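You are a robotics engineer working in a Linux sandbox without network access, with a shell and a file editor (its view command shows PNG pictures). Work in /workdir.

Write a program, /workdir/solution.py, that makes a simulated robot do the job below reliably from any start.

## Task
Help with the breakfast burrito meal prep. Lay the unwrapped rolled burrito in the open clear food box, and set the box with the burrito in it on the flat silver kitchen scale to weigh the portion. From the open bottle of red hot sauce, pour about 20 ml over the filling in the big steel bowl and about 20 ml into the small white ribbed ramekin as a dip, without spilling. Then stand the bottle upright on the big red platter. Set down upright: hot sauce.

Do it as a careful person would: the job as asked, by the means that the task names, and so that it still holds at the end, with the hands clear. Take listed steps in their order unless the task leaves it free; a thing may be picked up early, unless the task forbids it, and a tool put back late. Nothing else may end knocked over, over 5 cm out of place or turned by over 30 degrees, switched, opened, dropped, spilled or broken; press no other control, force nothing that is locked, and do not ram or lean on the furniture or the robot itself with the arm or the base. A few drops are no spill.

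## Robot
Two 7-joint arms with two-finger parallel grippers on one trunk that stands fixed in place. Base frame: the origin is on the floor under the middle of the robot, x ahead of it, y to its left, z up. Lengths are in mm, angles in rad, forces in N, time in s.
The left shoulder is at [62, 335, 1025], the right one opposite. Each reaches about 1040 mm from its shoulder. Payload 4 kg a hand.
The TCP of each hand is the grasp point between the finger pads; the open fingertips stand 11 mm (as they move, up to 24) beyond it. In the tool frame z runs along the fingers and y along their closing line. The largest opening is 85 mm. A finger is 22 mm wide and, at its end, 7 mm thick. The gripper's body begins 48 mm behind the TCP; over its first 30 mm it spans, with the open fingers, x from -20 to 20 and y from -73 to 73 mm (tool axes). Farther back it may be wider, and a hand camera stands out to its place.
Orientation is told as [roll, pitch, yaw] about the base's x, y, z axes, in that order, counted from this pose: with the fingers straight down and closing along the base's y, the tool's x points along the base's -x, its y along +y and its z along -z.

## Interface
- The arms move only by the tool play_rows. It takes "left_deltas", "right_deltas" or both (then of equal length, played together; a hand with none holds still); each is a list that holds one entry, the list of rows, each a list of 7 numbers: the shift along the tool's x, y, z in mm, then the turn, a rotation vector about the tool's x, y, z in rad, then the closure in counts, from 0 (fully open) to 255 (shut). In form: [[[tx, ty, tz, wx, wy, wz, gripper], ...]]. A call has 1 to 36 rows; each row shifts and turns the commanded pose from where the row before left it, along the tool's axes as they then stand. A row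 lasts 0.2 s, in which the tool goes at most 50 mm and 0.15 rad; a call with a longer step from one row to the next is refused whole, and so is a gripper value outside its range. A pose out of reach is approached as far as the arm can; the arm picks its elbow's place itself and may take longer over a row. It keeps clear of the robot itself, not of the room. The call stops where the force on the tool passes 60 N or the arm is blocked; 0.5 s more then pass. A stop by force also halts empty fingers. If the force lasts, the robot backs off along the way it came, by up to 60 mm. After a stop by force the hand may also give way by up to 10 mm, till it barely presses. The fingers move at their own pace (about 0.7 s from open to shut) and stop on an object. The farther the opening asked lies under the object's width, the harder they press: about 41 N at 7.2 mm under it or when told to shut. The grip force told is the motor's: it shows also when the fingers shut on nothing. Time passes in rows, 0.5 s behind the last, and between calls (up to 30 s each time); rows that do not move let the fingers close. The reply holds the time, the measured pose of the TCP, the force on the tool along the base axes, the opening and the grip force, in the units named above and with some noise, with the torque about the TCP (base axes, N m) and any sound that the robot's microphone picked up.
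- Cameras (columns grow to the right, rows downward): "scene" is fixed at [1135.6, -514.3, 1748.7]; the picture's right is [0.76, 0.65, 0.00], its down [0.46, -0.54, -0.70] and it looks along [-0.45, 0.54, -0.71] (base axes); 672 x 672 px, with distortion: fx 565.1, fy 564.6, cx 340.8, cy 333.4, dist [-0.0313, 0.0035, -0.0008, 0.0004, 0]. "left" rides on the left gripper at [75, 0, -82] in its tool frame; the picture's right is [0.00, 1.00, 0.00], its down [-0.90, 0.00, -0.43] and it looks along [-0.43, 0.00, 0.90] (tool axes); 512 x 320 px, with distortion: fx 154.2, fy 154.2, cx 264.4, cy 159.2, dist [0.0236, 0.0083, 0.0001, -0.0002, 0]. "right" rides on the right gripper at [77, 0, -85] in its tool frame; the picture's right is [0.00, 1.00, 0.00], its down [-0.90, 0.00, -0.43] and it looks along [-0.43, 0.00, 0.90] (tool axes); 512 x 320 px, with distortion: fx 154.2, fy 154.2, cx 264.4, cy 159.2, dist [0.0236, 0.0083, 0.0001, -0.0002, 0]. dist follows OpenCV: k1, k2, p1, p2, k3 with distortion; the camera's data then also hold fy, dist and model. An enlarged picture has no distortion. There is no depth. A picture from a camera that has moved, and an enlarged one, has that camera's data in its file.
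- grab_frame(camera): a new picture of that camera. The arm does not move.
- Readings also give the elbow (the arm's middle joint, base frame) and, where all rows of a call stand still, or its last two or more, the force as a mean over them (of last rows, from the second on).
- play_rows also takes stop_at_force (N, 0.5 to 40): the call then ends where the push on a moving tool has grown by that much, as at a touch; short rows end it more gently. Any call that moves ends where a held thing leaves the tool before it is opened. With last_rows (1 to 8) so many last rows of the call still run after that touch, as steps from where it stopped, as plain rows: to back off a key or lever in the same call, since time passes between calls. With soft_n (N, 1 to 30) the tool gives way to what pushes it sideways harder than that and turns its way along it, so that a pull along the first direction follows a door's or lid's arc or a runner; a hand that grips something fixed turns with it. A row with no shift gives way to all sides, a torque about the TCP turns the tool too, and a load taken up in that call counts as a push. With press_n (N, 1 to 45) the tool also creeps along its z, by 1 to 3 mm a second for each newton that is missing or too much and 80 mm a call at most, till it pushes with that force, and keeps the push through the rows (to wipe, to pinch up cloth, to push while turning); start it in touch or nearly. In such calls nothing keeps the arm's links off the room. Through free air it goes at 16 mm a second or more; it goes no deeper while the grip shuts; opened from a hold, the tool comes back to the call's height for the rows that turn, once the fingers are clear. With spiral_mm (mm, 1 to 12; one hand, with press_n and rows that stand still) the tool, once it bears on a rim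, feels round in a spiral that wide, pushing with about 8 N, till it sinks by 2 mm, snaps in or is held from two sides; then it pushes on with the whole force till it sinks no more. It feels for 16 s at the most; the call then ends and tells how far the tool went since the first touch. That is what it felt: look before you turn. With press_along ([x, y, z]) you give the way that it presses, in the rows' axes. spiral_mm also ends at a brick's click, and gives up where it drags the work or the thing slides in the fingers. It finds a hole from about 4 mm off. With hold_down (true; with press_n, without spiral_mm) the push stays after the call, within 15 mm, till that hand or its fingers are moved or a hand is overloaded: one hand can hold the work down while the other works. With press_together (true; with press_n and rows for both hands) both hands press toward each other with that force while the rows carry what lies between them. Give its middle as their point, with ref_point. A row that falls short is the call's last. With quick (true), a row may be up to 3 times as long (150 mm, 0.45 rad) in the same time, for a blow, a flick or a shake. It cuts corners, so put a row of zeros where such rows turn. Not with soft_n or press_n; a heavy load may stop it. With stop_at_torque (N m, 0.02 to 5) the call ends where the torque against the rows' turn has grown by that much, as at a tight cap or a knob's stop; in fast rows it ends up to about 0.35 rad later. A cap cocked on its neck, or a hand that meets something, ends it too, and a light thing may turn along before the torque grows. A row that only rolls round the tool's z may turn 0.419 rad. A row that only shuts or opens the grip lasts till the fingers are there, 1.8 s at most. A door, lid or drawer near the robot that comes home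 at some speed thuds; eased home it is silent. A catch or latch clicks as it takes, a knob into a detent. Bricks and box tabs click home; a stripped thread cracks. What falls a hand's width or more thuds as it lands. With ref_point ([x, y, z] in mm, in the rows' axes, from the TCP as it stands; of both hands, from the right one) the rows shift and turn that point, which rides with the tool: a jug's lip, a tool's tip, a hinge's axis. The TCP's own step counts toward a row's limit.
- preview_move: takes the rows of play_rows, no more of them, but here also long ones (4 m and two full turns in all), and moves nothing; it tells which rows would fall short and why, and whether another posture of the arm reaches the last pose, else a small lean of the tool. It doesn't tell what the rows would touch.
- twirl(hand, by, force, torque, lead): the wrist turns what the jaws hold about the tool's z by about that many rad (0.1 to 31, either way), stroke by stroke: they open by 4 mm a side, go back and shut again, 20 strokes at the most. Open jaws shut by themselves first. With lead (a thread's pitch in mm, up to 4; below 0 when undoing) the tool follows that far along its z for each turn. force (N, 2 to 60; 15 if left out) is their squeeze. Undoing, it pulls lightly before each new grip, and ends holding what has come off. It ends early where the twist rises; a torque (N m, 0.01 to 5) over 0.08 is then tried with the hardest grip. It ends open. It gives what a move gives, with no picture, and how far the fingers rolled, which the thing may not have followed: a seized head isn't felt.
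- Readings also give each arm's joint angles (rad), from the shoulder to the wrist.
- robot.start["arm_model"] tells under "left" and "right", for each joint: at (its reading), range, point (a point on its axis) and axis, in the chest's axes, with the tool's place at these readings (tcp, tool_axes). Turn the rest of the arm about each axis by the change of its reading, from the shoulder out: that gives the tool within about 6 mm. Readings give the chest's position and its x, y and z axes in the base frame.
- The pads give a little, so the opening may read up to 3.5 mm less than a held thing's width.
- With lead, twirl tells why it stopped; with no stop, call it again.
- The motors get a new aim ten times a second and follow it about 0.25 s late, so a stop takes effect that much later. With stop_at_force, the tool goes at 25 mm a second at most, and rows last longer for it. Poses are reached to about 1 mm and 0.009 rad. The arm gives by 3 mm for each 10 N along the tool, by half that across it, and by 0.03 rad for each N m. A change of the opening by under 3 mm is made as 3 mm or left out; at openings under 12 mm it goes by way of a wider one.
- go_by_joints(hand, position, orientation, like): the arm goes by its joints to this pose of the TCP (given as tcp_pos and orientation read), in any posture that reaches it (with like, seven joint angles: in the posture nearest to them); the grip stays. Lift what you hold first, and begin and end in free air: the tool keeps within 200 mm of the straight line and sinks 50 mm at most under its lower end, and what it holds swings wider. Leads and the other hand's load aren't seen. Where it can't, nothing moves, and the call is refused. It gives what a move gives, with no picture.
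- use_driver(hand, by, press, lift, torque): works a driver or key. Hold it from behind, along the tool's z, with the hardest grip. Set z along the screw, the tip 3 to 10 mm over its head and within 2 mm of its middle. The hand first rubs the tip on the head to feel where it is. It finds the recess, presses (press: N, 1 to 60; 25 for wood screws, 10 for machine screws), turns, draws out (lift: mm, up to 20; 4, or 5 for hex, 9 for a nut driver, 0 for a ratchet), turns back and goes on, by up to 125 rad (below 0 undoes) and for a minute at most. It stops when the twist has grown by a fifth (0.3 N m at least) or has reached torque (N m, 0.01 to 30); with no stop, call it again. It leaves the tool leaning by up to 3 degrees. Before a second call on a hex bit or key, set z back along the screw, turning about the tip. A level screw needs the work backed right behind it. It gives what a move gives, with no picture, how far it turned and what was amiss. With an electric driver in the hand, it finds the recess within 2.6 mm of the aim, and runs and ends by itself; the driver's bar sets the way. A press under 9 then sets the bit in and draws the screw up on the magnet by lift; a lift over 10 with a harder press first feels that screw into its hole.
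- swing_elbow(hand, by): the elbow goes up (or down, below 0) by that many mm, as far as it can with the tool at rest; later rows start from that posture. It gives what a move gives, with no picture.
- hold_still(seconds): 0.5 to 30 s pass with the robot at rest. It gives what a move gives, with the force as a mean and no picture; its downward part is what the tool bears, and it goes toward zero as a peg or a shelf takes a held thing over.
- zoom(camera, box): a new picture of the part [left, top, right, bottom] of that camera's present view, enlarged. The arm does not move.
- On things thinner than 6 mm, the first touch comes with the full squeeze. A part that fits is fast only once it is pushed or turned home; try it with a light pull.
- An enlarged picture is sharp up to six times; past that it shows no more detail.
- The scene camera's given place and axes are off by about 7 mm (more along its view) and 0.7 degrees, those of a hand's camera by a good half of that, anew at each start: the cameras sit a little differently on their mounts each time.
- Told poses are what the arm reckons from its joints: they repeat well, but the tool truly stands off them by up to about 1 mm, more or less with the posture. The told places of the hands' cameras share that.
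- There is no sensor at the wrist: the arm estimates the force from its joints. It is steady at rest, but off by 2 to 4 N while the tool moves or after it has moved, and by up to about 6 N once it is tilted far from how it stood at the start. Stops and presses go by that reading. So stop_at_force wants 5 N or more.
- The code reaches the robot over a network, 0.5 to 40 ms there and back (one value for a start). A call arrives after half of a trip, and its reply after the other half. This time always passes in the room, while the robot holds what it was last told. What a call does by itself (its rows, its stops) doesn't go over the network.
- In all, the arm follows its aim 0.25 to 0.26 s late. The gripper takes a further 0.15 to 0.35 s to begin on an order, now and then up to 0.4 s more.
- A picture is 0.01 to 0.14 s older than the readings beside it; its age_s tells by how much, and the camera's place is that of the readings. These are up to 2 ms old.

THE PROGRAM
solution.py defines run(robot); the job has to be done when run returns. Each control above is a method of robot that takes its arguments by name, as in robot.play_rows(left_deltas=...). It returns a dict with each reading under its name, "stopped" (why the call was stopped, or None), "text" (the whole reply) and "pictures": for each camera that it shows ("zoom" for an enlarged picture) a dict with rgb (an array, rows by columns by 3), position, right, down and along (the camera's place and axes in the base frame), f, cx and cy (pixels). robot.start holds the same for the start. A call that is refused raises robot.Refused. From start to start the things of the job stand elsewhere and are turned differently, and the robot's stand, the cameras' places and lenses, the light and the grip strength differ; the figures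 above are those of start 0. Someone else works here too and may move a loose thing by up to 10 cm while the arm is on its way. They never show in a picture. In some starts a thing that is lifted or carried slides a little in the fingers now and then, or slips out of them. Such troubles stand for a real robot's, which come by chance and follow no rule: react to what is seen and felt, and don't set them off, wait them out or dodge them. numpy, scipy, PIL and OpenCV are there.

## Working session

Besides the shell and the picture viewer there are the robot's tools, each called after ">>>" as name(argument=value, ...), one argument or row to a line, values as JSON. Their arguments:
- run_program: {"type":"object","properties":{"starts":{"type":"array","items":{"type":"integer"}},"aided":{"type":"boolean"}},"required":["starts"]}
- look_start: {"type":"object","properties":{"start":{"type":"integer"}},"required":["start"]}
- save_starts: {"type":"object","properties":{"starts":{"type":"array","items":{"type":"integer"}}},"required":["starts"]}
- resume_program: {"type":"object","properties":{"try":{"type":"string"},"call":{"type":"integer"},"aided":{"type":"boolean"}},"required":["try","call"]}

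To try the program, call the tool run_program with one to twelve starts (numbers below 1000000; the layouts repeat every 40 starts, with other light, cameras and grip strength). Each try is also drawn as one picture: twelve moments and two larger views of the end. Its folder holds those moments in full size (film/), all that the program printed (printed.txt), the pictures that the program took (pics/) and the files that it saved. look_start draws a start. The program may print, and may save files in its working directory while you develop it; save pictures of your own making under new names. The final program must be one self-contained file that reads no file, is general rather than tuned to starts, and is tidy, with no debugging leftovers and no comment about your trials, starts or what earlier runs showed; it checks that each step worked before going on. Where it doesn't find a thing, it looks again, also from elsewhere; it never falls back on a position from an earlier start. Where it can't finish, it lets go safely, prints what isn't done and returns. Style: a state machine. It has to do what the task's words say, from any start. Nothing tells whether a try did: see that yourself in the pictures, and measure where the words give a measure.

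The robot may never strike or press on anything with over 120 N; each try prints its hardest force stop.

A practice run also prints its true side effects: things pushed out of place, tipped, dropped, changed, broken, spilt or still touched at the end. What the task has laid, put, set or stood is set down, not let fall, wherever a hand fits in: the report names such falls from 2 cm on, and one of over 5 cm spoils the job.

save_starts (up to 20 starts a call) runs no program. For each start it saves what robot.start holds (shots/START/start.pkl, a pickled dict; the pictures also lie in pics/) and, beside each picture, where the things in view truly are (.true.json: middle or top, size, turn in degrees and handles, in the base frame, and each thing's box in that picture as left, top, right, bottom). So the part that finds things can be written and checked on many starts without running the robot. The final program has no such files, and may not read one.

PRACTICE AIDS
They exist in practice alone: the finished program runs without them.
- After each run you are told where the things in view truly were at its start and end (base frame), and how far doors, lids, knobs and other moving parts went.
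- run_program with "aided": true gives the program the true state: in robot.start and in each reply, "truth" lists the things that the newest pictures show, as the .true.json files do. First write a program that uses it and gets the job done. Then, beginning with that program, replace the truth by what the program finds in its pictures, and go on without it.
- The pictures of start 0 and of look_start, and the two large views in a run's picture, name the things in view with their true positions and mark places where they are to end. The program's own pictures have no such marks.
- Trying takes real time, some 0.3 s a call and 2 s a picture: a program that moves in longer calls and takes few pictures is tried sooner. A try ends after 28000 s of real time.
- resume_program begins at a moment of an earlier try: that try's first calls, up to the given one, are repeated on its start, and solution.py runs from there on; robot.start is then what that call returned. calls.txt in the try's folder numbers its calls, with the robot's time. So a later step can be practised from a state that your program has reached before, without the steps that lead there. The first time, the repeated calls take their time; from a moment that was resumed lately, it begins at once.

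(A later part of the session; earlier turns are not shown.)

>>> run_program(
  starts=[23,6,30,31,32,33,34,35,36,37,38,39],
  aided=true,
)

```text
start 23: the program ran to its end; ended at 329 s after 198 calls; force stops 0; side effects: none; picture: runs/023_start23/film.png
truly, at the start (base frame, mm): rolled burrito middle [716.0, 122.0, 932.0]; food box top [951.0, 298.0, 914.0], turned 46.0 degrees; food box middle [951.0, 298.0, 940.0], turned 46.0 degrees; kitchen scale pan top [598.0, 360.0, 928.0], turned -90.0 degrees; hot sauce bottle middle [620.0, -244.0, 1001.0], turned 127.0 degrees; steel mixing bowl middle [954.0, -107.0, 963.0], turned 180.0 degrees; ramekin middle [880.0, 150.0, 933.0], turned 180.0 degrees; red platter top [614.0, 31.0, 914.0], turned 180.0 degrees; kitchen scale tare button middle [494.0, 305.0, 929.0], slid to -0.0 (shut 0.0, open 2.0); lid middle [550.0, -230.0, 919.0], turned 180.0 degrees; kitchen scale middle [580.0, 360.0, 919.0], turned -90.0 degrees; red platter middle [614.0, 51.0, 922.0], turned 180.0 degrees
truly, at the end (base frame, mm): rolled burrito middle [601.0, 367.0, 947.0]; food box top [597.0, 361.0, 932.0], turned -180.0 degrees; food box middle [597.0, 361.0, 958.0], turned -180.0 degrees; kitchen scale pan top [598.0, 360.0, 928.0], turned -90.0 degrees; hot sauce bottle middle [607.0, 54.0, 1005.0], turned 149.0 degrees; steel mixing bowl middle [954.0, -107.0, 963.0], turned 180.0 degrees; ramekin middle [880.0, 150.0, 933.0], turned 180.0 degrees; red platter top [614.0, 31.0, 914.0], turned 180.0 degrees
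truly, parts that move: kitchen scale tare button slides from 0 (shut) to 2 (open) mm: -0 at the start, -0 to -0 on the way, -0 at the end; island right drawer slides from 0 (shut) to 360 (open) mm: 0 at the start, 0 to 0 on the way, 0 at the end
GAUGE bowl 80.2 aside -75 left
GAUGE ramekin 60.1 aside -75 left
The job is done.

start 6: the program ran to its end; ended at 128 s after 75 calls; force stops 0; side effects: none; picture: runs/023_start6/film.png
truly, at the start (base frame, mm): rolled burrito middle [716.0, -78.0, 932.0]; food box top [796.0, 209.0, 914.0], turned 51.0 degrees; food box middle [796.0, 209.0, 940.0], turned 51.0 degrees; kitchen scale pan top [598.0, 160.0, 928.0], turned -90.0 degrees; hot sauce bottle middle [641.0, -462.0, 1001.0], turned 114.0 degrees; steel mixing bowl middle [954.0, -307.0, 963.0], turned 180.0 degrees; ramekin middle [1006.0, 102.0, 933.0], turned 135.0 degrees; red platter top [614.0, -169.0, 914.0], turned 180.0 degrees; kitchen scale tare button middle [494.0, 105.0, 929.0], slid to -0.0 (shut 0.0, open 2.0); kitchen scale middle [580.0, 160.0, 919.0], turned -90.0 degrees; red platter middle [614.0, -149.0, 922.0], turned 180.0 degrees
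truly, at the end (base frame, mm): rolled burrito middle [716.0, -78.0, 932.0]; food box top [796.0, 209.0, 914.0], turned 51.0 degrees; food box middle [796.0, 209.0, 940.0], turned 51.0 degrees; kitchen scale pan top [598.0, 160.0, 928.0], turned -90.0 degrees; hot sauce bottle middle [641.0, -462.0, 1001.0], turned 114.0 degrees; steel mixing bowl middle [954.0, -307.0, 963.0], turned 180.0 degrees; ramekin middle [1006.0, 102.0, 933.0], turned 135.0 degrees; red platter top [614.0, -169.0, 914.0], turned 180.0 degrees; freezer bag middle [622.0, -655.0, 927.0]
truly, parts that move: kitchen scale tare button slides from 0 (shut) to 2 (open) mm: -0 at the start, -0 to -0 on the way, -0 at the end; island right drawer slides from 0 (shut) to 360 (open) mm: 0 at the start, 0 to 0 on the way, 0 at the end
TAKE_BOX: the box is no longer in sight
TAKE_BOX: the box is no longer in sight
TAKE_BOX: the box is no longer in sight
TAKE_BOX: the box is no longer in sight
TAKE_BOX: the box is no longer in sight
Not done: lay the burrito in the box; set the box on the scale; pour sauce over the filling; pour sauce into the ramekin; stand the bottle on the plat

start 30: the program ran to its end; ended at 336 s after 201 calls; force stops 0; side effects: none; picture: runs/023_start30/film.png
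truly, at the start (base frame, mm): rolled burrito middle [716.0, 122.0, 932.0]; food box top [982.0, 314.0, 914.0], turned -81.0 degrees; food box middle [982.0, 314.0, 940.0], turned -81.0 degrees; kitchen scale pan top [598.0, 360.0, 928.0], turned -90.0 degrees; hot sauce bottle middle [643.0, -255.0, 1001.0], turned 97.0 degrees; steel mixing bowl middle [954.0, -107.0, 963.0], turned 180.0 degrees; ramekin middle [904.0, 130.0, 933.0], turned 92.0 degrees; red platter top [614.0, 31.0, 914.0], turned 180.0 degrees; lid middle [550.0, -230.0, 919.0], turned 180.0 degrees; kitchen scale tare button middle [494.0, 305.0, 929.0], slid to -0.0 (shut 0.0, open 2.0); red platter middle [614.0, 51.0, 922.0], turned 180.0 degrees; kitchen scale middle [580.0, 360.0, 919.0], turned -90.0 degrees
truly, at the end (base frame, mm): rolled burrito middle [605.0, 365.0, 947.0]; food box top [597.0, 360.0, 932.0], turned 0.0 degrees; food box middle [597.0, 360.0, 958.0], turned 0.0 degrees; kitchen scale pan top [598.0, 360.0, 928.0], turned -90.0 degrees; hot sauce bottle middle [610.0, 51.0, 1005.0], turned 125.0 degrees; steel mixing bowl middle [954.0, -107.0, 963.0], turned 180.0 degrees; ramekin middle [904.0, 130.0, 933.0], turned 92.0 degrees; red platter top [614.0, 31.0, 914.0], turned 180.0 degrees
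truly, parts that move: kitchen scale tare button slides from 0 (shut) to 2 (open) mm: -0 at the start, -0 to -0 on the way, -0 at the end
GAUGE bowl 62.0 aside -75 left
GAUGE ramekin 39.8 aside -75 left
The job is done.

start 31: the program ran to its end; ended at 321 s after 194 calls; force stops 0; side effects: none; picture: runs/023_start31/film.png
truly, at the start (base frame, mm): rolled burrito middle [716.0, 122.0, 932.0]; food box top [881.0, 394.0, 914.0], turned 36.0 degrees; food box middle [881.0, 394.0, 940.0], turned 36.0 degrees; kitchen scale pan top [598.0, 360.0, 928.0], turned -90.0 degrees; hot sauce bottle middle [613.0, -195.0, 1001.0], turned 103.0 degrees; steel mixing bowl middle [954.0, -107.0, 963.0], turned 180.0 degrees; ramekin middle [992.0, 232.0, 933.0], turned 140.0 degrees; red platter top [614.0, 31.0, 914.0], turned 180.0 degrees; kitchen scale tare button middle [494.0, 305.0, 929.0], slid to -0.0 (shut 0.0, open 2.0); lid middle [550.0, -230.0, 919.0], turned 180.0 degrees; red platter middle [614.0, 51.0, 922.0], turned 180.0 degrees; kitchen scale middle [580.0, 360.0, 919.0], turned -90.0 degrees
truly, at the end (base frame, mm): rolled burrito middle [604.0, 364.0, 947.0]; food box top [599.0, 358.0, 932.0], turned 0.0 degrees; food box middle [599.0, 358.0, 958.0], turned 0.0 degrees; kitchen scale pan top [598.0, 360.0, 928.0], turned -90.0 degrees; hot sauce bottle middle [614.0, 51.0, 1005.0], turned 125.0 degrees; steel mixing bowl middle [954.0, -107.0, 963.0], turned 180.0 degrees; ramekin middle [992.0, 232.0, 933.0], turned 140.0 degrees; red platter top [614.0, 31.0, 914.0], turned 180.0 degrees
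truly, parts that move: kitchen scale tare button slides from 0 (shut) to 2 (open) mm: -0 at the start, -0 to -0 on the way, -0 at the end; island right drawer slides from 0 (shut) to 360 (open) mm: 0 at the start, 0 to 0 on the way, 0 at the end
GAUGE bowl 59.2 aside -75 left
GAUGE ramekin None aside -75 left
The job is done.

start 32: the program ran to its end; ended at 322 s after 187 calls; force stops 0; side effects: none; picture: runs/023_start32/film.png
truly, at the start (base frame, mm): rolled burrito middle [716.0, 22.0, 932.0]; food box top [822.0, 364.0, 914.0], turned 164.0 degrees; food box middle [822.0, 364.0, 940.0], turned 164.0 degrees; kitchen scale pan top [598.0, 260.0, 928.0], turned -90.0 degrees; hot sauce bottle middle [609.0, -370.0, 1001.0], turned 84.0 degrees; steel mixing bowl middle [954.0, -207.0, 963.0], turned 180.0 degrees; ramekin middle [993.0, 150.0, 933.0], turned 167.0 degrees; red platter top [614.0, -69.0, 914.0], turned 180.0 degrees; kitchen scale tare button middle [494.0, 205.0, 929.0], slid to -0.0 (shut 0.0, open 2.0); kitchen scale middle [580.0, 260.0, 919.0], turned -90.0 degrees; lid middle [550.0, -330.0, 919.0], turned 180.0 degrees; red platter middle [614.0, -49.0, 922.0], turned 180.0 degrees
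truly, at the end (base frame, mm): rolled burrito middle [602.0, 261.0, 947.0]; food box top [597.0, 258.0, 932.0], turned 180.0 degrees; food box middle [597.0, 258.0, 958.0], turned 180.0 degrees; kitchen scale pan top [598.0, 260.0, 928.0], turned -90.0 degrees; hot sauce bottle middle [612.0, -54.0, 1005.0], turned 111.0 degrees; steel mixing bowl middle [954.0, -207.0, 963.0], turned 180.0 degrees; ramekin middle [993.0, 150.0, 933.0], turned 167.0 degrees; red platter top [614.0, -69.0, 914.0], turned 180.0 degrees
truly, parts that move: kitchen scale tare button slides from 0 (shut) to 2 (open) mm: -0 at the start, -0 to -0 on the way, -0 at the end; island right drawer slides from 0 (shut) to 360 (open) mm: 0 at the start, 0 to 0 on the way, 0 at the end
GAUGE bowl 67.5 aside -75 left
GAUGE ramekin None aside -75 left
The job is done.

start 33: the program ran to its end; ended at 382 s after 211 calls; force stops 0; side effects: none; picture: runs/023_start33/film.png
truly, at the start (base frame, mm): rolled burrito middle [557.0, -455.0, 932.0]; food box top [957.0, -312.0, 914.0], turned -54.0 degrees; food box middle [957.0, -312.0, 940.0], turned -54.0 degrees; kitchen scale pan top [642.0, -204.0, 928.0], turned -135.0 degrees; hot sauce bottle middle [267.0, -711.0, 1001.0], turned 133.0 degrees; steel mixing bowl middle [564.0, -785.0, 963.0], turned 135.0 degrees; ramekin middle [890.0, -554.0, 933.0], turned -8.0 degrees; red platter top [421.0, -448.0, 914.0], turned 135.0 degrees; red platter middle [435.0, -433.0, 922.0], turned 135.0 degrees; kitchen scale tare button middle [530.0, -169.0, 929.0], slid to -0.0 (shut 0.0, open 2.0); lid middle [191.0, -587.0, 919.0], turned 135.0 degrees; kitchen scale middle [629.0, -191.0, 919.0], turned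 -135.0 degrees
truly, at the end (base frame, mm): rolled burrito middle [647.0, -194.0, 947.0]; food box top [642.0, -198.0, 932.0], turned -45.0 degrees; food box middle [642.0, -198.0, 958.0], turned -45.0 degrees; kitchen scale pan top [642.0, -204.0, 928.0], turned -135.0 degrees; hot sauce bottle middle [438.0, -421.0, 1005.0], turned 60.0 degrees; steel mixing bowl middle [564.0, -785.0, 963.0], turned 135.0 degrees; ramekin middle [890.0, -554.0, 933.0], turned -8.0 degrees; red platter top [421.0, -448.0, 914.0], turned 135.0 degrees; serving spoon middle [521.0, -769.0, 1000.0], turned -22.0 degrees; lid middle [191.0, -587.0, 919.0], turned 135.0 degrees; wrapped burrito middle [140.0, -791.0, 953.0]; wrapped burrito middle [165.0, -782.0, 924.0]; wrapped burrito middle [114.0, -799.0, 926.0]; freezer bag middle [83.0, -797.0, 926.0]; red platter middle [435.0, -433.0, 922.0], turned 135.0 degrees
truly, parts that move: kitchen scale tare button slides from 0 (shut) to 2 (open) mm: -0 at the start, -0 to -0 on the way, -0 at the end; island right drawer slides from 0 (shut) to 360 (open) mm: 0 at the start, 0 to 0 on the way, 0 at the end; carton flap turns from 48 (shut) to -35 (open) degrees: 0 at the start, 0 to 0 on the way, 0 at the end
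TAKE_BURRITO: a move was refused: it found no way there; nothing moved
GAUGE bowl 65.9 aside 75 right
GAUGE ramekin 38.4 aside -75 right
The job is done.

start 34: the program ran to its end; ended at 340 s after 214 calls; force stops 0; side effects: none; picture: runs/023_start34/film.png
truly, at the start (base frame, mm): rolled burrito middle [716.0, 122.0, 932.0]; food box top [829.0, 465.0, 914.0], turned -2.0 degrees; food box middle [829.0, 465.0, 940.0], turned -2.0 degrees; kitchen scale pan top [598.0, 360.0, 928.0], turned -90.0 degrees; hot sauce bottle middle [606.0, -230.0, 1001.0], turned -107.0 degrees; steel mixing bowl middle [954.0, -107.0, 963.0], turned 180.0 degrees; ramekin middle [892.0, 346.0, 933.0], turned -80.0 degrees; red platter top [614.0, 31.0, 914.0], turned 180.0 degrees; kitchen scale tare button middle [494.0, 305.0, 929.0], slid to -0.0 (shut 0.0, open 2.0); lid middle [550.0, -230.0, 919.0], turned 180.0 degrees; red platter middle [614.0, 51.0, 922.0], turned 180.0 degrees; kitchen scale middle [580.0, 360.0, 919.0], turned -90.0 degrees
truly, at the end (base frame, mm): rolled burrito middle [599.0, 368.0, 947.0]; food box top [594.0, 362.0, 932.0], turned 1.0 degrees; food box middle [594.0, 362.0, 958.0], turned 1.0 degrees; kitchen scale pan top [598.0, 360.0, 928.0], turned -90.0 degrees; hot sauce bottle middle [617.0, 51.0, 1005.0], turned -90.0 degrees; steel mixing bowl middle [954.0, -107.0, 963.0], turned 180.0 degrees; ramekin middle [892.0, 346.0, 933.0], turned -80.0 degrees; red platter top [614.0, 31.0, 914.0], turned 180.0 degrees
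truly, parts that move: kitchen scale tare button slides from 0 (shut) to 2 (open) mm: -0 at the start, -0 to -0 on the way, -0 at the end; island right drawer slides from 0 (shut) to 360 (open) mm: 0 at the start, 0 to 0 on the way, 0 at the end
TAKE_BOX: the box is not in the fingers
GAUGE bowl 77.7 aside -75 left
GAUGE ramekin 55.9 aside -75 left
The job is done.

start 35: the program ran to its end; ended at 327 s after 195 calls; force stops 0; side effects: none; picture: runs/023_start35/film.png
truly, at the start (base frame, mm): rolled burrito middle [716.0, 72.0, 932.0]; food box top [888.0, 304.0, 914.0], turned 41.0 degrees; food box middle [888.0, 304.0, 940.0], turned 41.0 degrees; kitchen scale pan top [598.0, 310.0, 928.0], turned -90.0 degrees; hot sauce bottle middle [628.0, -260.0, 1001.0], turned 68.0 degrees; steel mixing bowl middle [954.0, -157.0, 963.0], turned 180.0 degrees; ramekin middle [901.0, 99.0, 933.0], turned -173.0 degrees; red platter top [614.0, -19.0, 914.0], turned 180.0 degrees; kitchen scale tare button middle [494.0, 255.0, 929.0], slid to -0.0 (shut 0.0, open 2.0); lid middle [550.0, -280.0, 919.0], turned 180.0 degrees; red platter middle [614.0, 1.0, 922.0], turned 180.0 degrees; kitchen scale middle [580.0, 310.0, 919.0], turned -90.0 degrees
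truly, at the end (base frame, mm): rolled burrito middle [600.0, 319.0, 947.0]; food box top [596.0, 313.0, 932.0], turned -180.0 degrees; food box middle [596.0, 313.0, 958.0], turned -180.0 degrees; kitchen scale pan top [598.0, 310.0, 928.0], turned -90.0 degrees; hot sauce bottle middle [614.0, 4.0, 1005.0], turned 84.0 degrees; steel mixing bowl middle [954.0, -157.0, 963.0], turned 180.0 degrees; ramekin middle [901.0, 99.0, 933.0], turned -173.0 degrees
truly, parts that move: kitchen scale tare button slides from 0 (shut) to 2 (open) mm: -0 at the start, -0 to -0 on the way, -0 at the end
GAUGE bowl 60.0 aside -75 left
GAUGE ramekin 40.0 aside -75 left
The job is done.

start 36: the program ran to its end; ended at 332 s after 193 calls; force stops 0; side effects: none; picture: runs/023_start36/film.png
truly, at the start (base frame, mm): rolled burrito middle [716.0, 22.0, 932.0]; food box top [946.0, 384.0, 914.0], turned 140.0 degrees; food box middle [946.0, 384.0, 940.0], turned 140.0 degrees; kitchen scale pan top [598.0, 260.0, 928.0], turned -90.0 degrees; hot sauce bottle middle [708.0, -360.0, 1001.0], turned 138.0 degrees; steel mixing bowl middle [954.0, -207.0, 963.0], turned 180.0 degrees; ramekin middle [980.0, 196.0, 933.0], turned 121.0 degrees; red platter top [614.0, -69.0, 914.0], turned 180.0 degrees; kitchen scale tare button middle [494.0, 205.0, 929.0], slid to -0.0 (shut 0.0, open 2.0); kitchen scale middle [580.0, 260.0, 919.0], turned -90.0 degrees; red platter middle [614.0, -49.0, 922.0], turned 180.0 degrees; lid middle [550.0, -330.0, 919.0], turned 180.0 degrees
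truly, at the end (base frame, mm): rolled burrito middle [604.0, 268.0, 947.0]; food box top [599.0, 261.0, 932.0], turned 180.0 degrees; food box middle [599.0, 261.0, 958.0], turned 180.0 degrees; kitchen scale pan top [598.0, 260.0, 928.0], turned -90.0 degrees; hot sauce bottle middle [618.0, -53.0, 1005.0], turned 140.0 degrees; steel mixing bowl middle [954.0, -207.0, 963.0], turned 180.0 degrees; ramekin middle [980.0, 196.0, 933.0], turned 121.0 degrees; red platter top [614.0, -69.0, 914.0], turned 180.0 degrees
truly, parts that move: kitchen scale tare button slides from 0 (shut) to 2 (open) mm: -0 at the start, -0 to -0 on the way, -0 at the end
GAUGE bowl 75.7 aside -75 left
GAUGE ramekin None aside -75 left
The job is done.

start 37: the program ran to its end; ended at 316 s after 191 calls; force stops 0; side effects: none; picture: runs/023_start37/film.png
truly, at the start (base frame, mm): rolled burrito middle [716.0, 122.0, 932.0]; food box top [967.0, 267.0, 914.0], turned 176.0 degrees; food box middle [967.0, 267.0, 940.0], turned 176.0 degrees; kitchen scale pan top [598.0, 360.0, 928.0], turned -90.0 degrees; hot sauce bottle middle [713.0, -225.0, 1001.0], turned -94.0 degrees; steel mixing bowl middle [954.0, -107.0, 963.0], turned 180.0 degrees; ramekin middle [880.0, 150.0, 933.0], turned 180.0 degrees; red platter top [614.0, 31.0, 914.0], turned 180.0 degrees; kitchen scale tare button middle [494.0, 305.0, 929.0], slid to -0.0 (shut 0.0, open 2.0); lid middle [550.0, -230.0, 919.0], turned 180.0 degrees; red platter middle [614.0, 51.0, 922.0], turned 180.0 degrees; kitchen scale middle [580.0, 360.0, 919.0], turned -90.0 degrees
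truly, at the end (base frame, mm): rolled burrito middle [607.0, 364.0, 947.0]; food box top [601.0, 358.0, 932.0], turned -180.0 degrees; food box middle [601.0, 358.0, 958.0], turned -180.0 degrees; kitchen scale pan top [598.0, 360.0, 928.0], turned -90.0 degrees; hot sauce bottle middle [606.0, 55.0, 1005.0], turned -93.0 degrees; steel mixing bowl middle [954.0, -107.0, 963.0], turned 180.0 degrees; ramekin middle [880.0, 150.0, 933.0], turned 180.0 degrees; red platter top [614.0, 31.0, 914.0], turned 180.0 degrees
truly, parts that move: kitchen scale tare button slides from 0 (shut) to 2 (open) mm: -0 at the start, -0 to -0 on the way, -0 at the end
GAUGE bowl 60.9 aside -75 left
GAUGE ramekin 42.1 aside -75 left
The job is done.

start 38: the program ran to its end; ended at 402 s after 239 calls; force stops 0; side effects: none; picture: runs/023_start38/film.png
truly, at the start (base frame, mm): rolled burrito middle [716.0, 22.0, 932.0]; food box top [821.0, 258.0, 914.0], turned 160.0 degrees; food box middle [821.0, 258.0, 940.0], turned 160.0 degrees; kitchen scale pan top [598.0, 260.0, 928.0], turned -90.0 degrees; hot sauce bottle middle [621.0, -297.0, 1001.0], turned 54.0 degrees; steel mixing bowl middle [954.0, -207.0, 963.0], turned 180.0 degrees; ramekin middle [1006.0, 149.0, 933.0], turned -95.0 degrees; red platter top [614.0, -69.0, 914.0], turned 180.0 degrees; kitchen scale tare button middle [494.0, 205.0, 929.0], slid to -0.0 (shut 0.0, open 2.0); kitchen scale middle [580.0, 260.0, 919.0], turned -90.0 degrees; red platter middle [614.0, -49.0, 922.0], turned 180.0 degrees; lid middle [550.0, -330.0, 919.0], turned 180.0 degrees
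truly, at the end (base frame, mm): rolled burrito middle [605.0, 268.0, 947.0]; food box top [599.0, 263.0, 932.0], turned -179.0 degrees; food box middle [599.0, 263.0, 958.0], turned -179.0 degrees; kitchen scale pan top [598.0, 260.0, 928.0], turned -90.0 degrees; hot sauce bottle middle [615.0, -50.0, 1005.0], turned 71.0 degrees; steel mixing bowl middle [954.0, -207.0, 963.0], turned 180.0 degrees; ramekin middle [1006.0, 149.0, 933.0], turned -95.0 degrees; red platter top [614.0, -69.0, 914.0], turned 180.0 degrees
truly, parts that move: kitchen scale tare button slides from 0 (shut) to 2 (open) mm: -0 at the start, -0 to -0 on the way, -0 at the end
TAKE_BOTTLE: the bottle has slid in the fingers
GAUGE bowl 69.3 aside -75 left
GAUGE ramekin 52.4 aside -75 left
STAND_BOTTLE: the bottle has slid in the fingers
The job is done.

start 39: the program ran to its end; ended at 370 s after 198 calls; force stops 0; side effects: none; picture: runs/023_start39/film.png
truly, at the start (base frame, mm): rolled burrito middle [593.0, -420.0, 932.0]; food box top [912.0, -225.0, 914.0], turned 146.0 degrees; food box middle [912.0, -225.0, 940.0], turned 146.0 degrees; kitchen scale pan top [677.0, -168.0, 928.0], turned -135.0 degrees; hot sauce bottle middle [305.0, -622.0, 1001.0], turned 132.0 degrees; steel mixing bowl middle [599.0, -750.0, 963.0], turned 135.0 degrees; ramekin middle [912.0, -489.0, 933.0], turned 94.0 degrees; red platter top [456.0, -412.0, 914.0], turned 135.0 degrees; red platter middle [470.0, -398.0, 922.0], turned 135.0 degrees; lid middle [226.0, -552.0, 919.0], turned 135.0 degrees; kitchen scale tare button middle [565.0, -134.0, 929.0], slid to -0.0 (shut 0.0, open 2.0); serving spoon middle [560.0, -735.0, 1002.0], turned -21.0 degrees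; kitchen scale middle [665.0, -156.0, 919.0], turned -135.0 degrees
truly, at the end (base frame, mm): rolled burrito middle [683.0, -164.0, 947.0]; food box top [676.0, -167.0, 932.0], turned 135.0 degrees; food box middle [676.0, -167.0, 958.0], turned 135.0 degrees; kitchen scale pan top [677.0, -168.0, 928.0], turned -135.0 degrees; hot sauce bottle middle [471.0, -393.0, 1005.0], turned 36.0 degrees; steel mixing bowl middle [599.0, -750.0, 963.0], turned 135.0 degrees; ramekin middle [912.0, -489.0, 933.0], turned 94.0 degrees; red platter top [456.0, -412.0, 914.0], turned 135.0 degrees; wrapped burrito middle [175.0, -756.0, 953.0]; wrapped burrito middle [201.0, -747.0, 924.0]; lid middle [226.0, -552.0, 919.0], turned 135.0 degrees; serving spoon middle [555.0, -734.0, 999.0], turned -21.0 degrees; wrapped burrito middle [149.0, -764.0, 926.0]; freezer bag middle [118.0, -761.0, 927.0]; red platter middle [470.0, -398.0, 922.0], turned 135.0 degrees; cling film sheet middle [332.0, -964.0, 910.0], its own corners [[554.0, -925.0, 910.0], [371.0, -741.0, 910.0], [109.0, -1003.0, 910.0], [293.0, -1186.0, 910.0]], 100% lying open
truly, parts that move: kitchen scale tare button slides from 0 (shut) to 2 (open) mm: -0 at the start, -0 to -0 on the way, -0 at the end; island right drawer slides from 0 (shut) to 360 (open) mm: 0 at the start, 0 to 0 on the way, 0 at the end; carton flap turns from 48 (shut) to -35 (open) degrees: 0 at the start, 0 to 0 on the way, 0 at the end
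GAUGE bowl 72.8 aside 75 right
GAUGE ramekin 49.9 aside -75 right
The job is done.
```

```bash
cd /workdir; ls; wc -l src/*.py; cat build.sh; cat runs/023_start6/log.txt | head -60
```

```text
build.sh
dev
log.txt
pics
runs
shots
solution.py
src
start0
tmp
v
  314 src/a_base.py
  374 src/b_vision.py
  265 src/c_plan.py
  569 src/d_job.py
 1522 total
#!/bin/sh
cd /workdir; cat src/a_base.py src/b_vision.py src/c_plan.py src/d_job.py "$@" > solution.py; python -c "exec(open('solution.py').read())" && wc -l solution.py
SURVEY t0.0 real 4 left [0.67, 0.24, -0.02, 1.02, 0.0, 1.89, 2.46]
   lead platter 2.52/1.60 [6. 9. 0.] 0
   joints t11.2 left [ 289.4  657.7 1230. ]
   joints t19.4 right [ 427.  -385.3 1290.1]
   lead platter 2.77/1.70 [6. 9. 0.] 0
   lead bowl 1.62/0.41 [2. 7. 0.] 158.0
   lead scale 1.44/0.16 [4. 8. 0.] 0.0
   lead ramekin 1.60/0.34 [2. 6. 0.] 0
   lead burrito 1.95/0.58 [4. 6. 0.] -1.6214641573261765
   lead bottle 0.19/0.04 [ 3. 10.  0.] 0
   lead box 1.01/0.32 [4. 7. 0.] -2.9999999999999916
TAKE_BOX t27.2 real 413 left [-0.19, 0.24, -0.76, 0.99, 0.26, 1.46, -0.16]
   sight t60.1 burrito True score 0.82 err [-1.  7.  0.] 1.4
   sight t62.8 platter True score 0.93 err [4. 2. 0.] 0.0
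   sight t66.2 box True score 0.57 err [4. 4. 0.] 1.0
   sight t69.8 box False score 0.35 err [-2.  4.  0.] -1.0
TAKE_BOX: the box is no longer in sight
RECOVER t69.8 real 472 left [-0.04, 0.76, -0.68, 0.9, 0.49, 1.24, 0.21]
TAKE_BOX t69.8 real 472 left [-0.04, 0.76, -0.68, 0.9, 0.49, 1.24, 0.21]
   sight t73.5 burrito True score 0.82 err [0. 6. 0.] 2.4
   sight t76.0 platter True score 0.93 err [4. 2. 0.] 0.0
   sight t79.4 box True score 0.56 err [4. 4. 0.] 1.0
   sight t83.1 box False score 0.36 err [-1.  5.  0.] -2.0
TAKE_BOX: the box is no longer in sight
RECOVER t83.1 real 502 left [-0.03, 0.75, -0.65, 0.9, 0.47, 1.24, 0.22]
TAKE_BOX t83.1 real 502 left [-0.03, 0.75, -0.65, 0.9, 0.47, 1.24, 0.22]
   sight t86.6 burrito True score 0.82 err [0. 6. 0.] 2.4
   sight t89.4 platter True score 0.93 err [3. 2. 0.] 0.0
   sight t92.7 box True score 0.55 err [4. 5. 0.] -1.0
   sight t96.3 box False score 0.34 err [0. 5. 0.] -1.0
TAKE_BOX: the box is no longer in sight
RECOVER t96.3 real 530 left [-0.05, 0.75, -0.67, 0.91, 0.47, 1.23, 0.25]
TAKE_BOX t96.3 real 530 left [-0.05, 0.75, -0.67, 0.91, 0.47, 1.23, 0.25]
   sight t99.7 burrito True score 0.83 err [0. 6. 0.] 1.4
   sight t102.0 platter True score 0.93 err [4. 2. 0.] 0.0
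   sight t105.3 box True score 0.56 err [3. 6. 0.] -3.0
   sight t108.8 box False score 0.35 err [0. 5. 0.] -1.0
TAKE_BOX: the box is no longer in sight
RECOVER t108.8 real 556 left [-0.07, 0.74, -0.66, 0.93, 0.44, 1.22, 0.31]
TAKE_BOX t108.8 real 556 left [-0.07, 0.74, -0.66, 0.93, 0.44, 1.22, 0.31]
   sight t112.1 burrito True score 0.83 err [-1.  7.  0.] 2.4
   sight t114.9 platter True score 0.93 err [3. 1. 0.] 0.0
   sight t118.2 box True score 0.58 err [4. 4. 0.] -1.0
   sight t121.6 box False score 0.36 err [-1.  5.  0.] -2.0
TAKE_BOX: the box is no longer in sight
FINISH t121.6 real 577 left [-0.02, 0.74, -0.59, 0.91, 0.4, 1.22, 0.29]
Not done: lay the burrito in the box; set the box on the scale; pour sauce over the filling; pour sauce into the ramekin; stand the bottle on the platter
```

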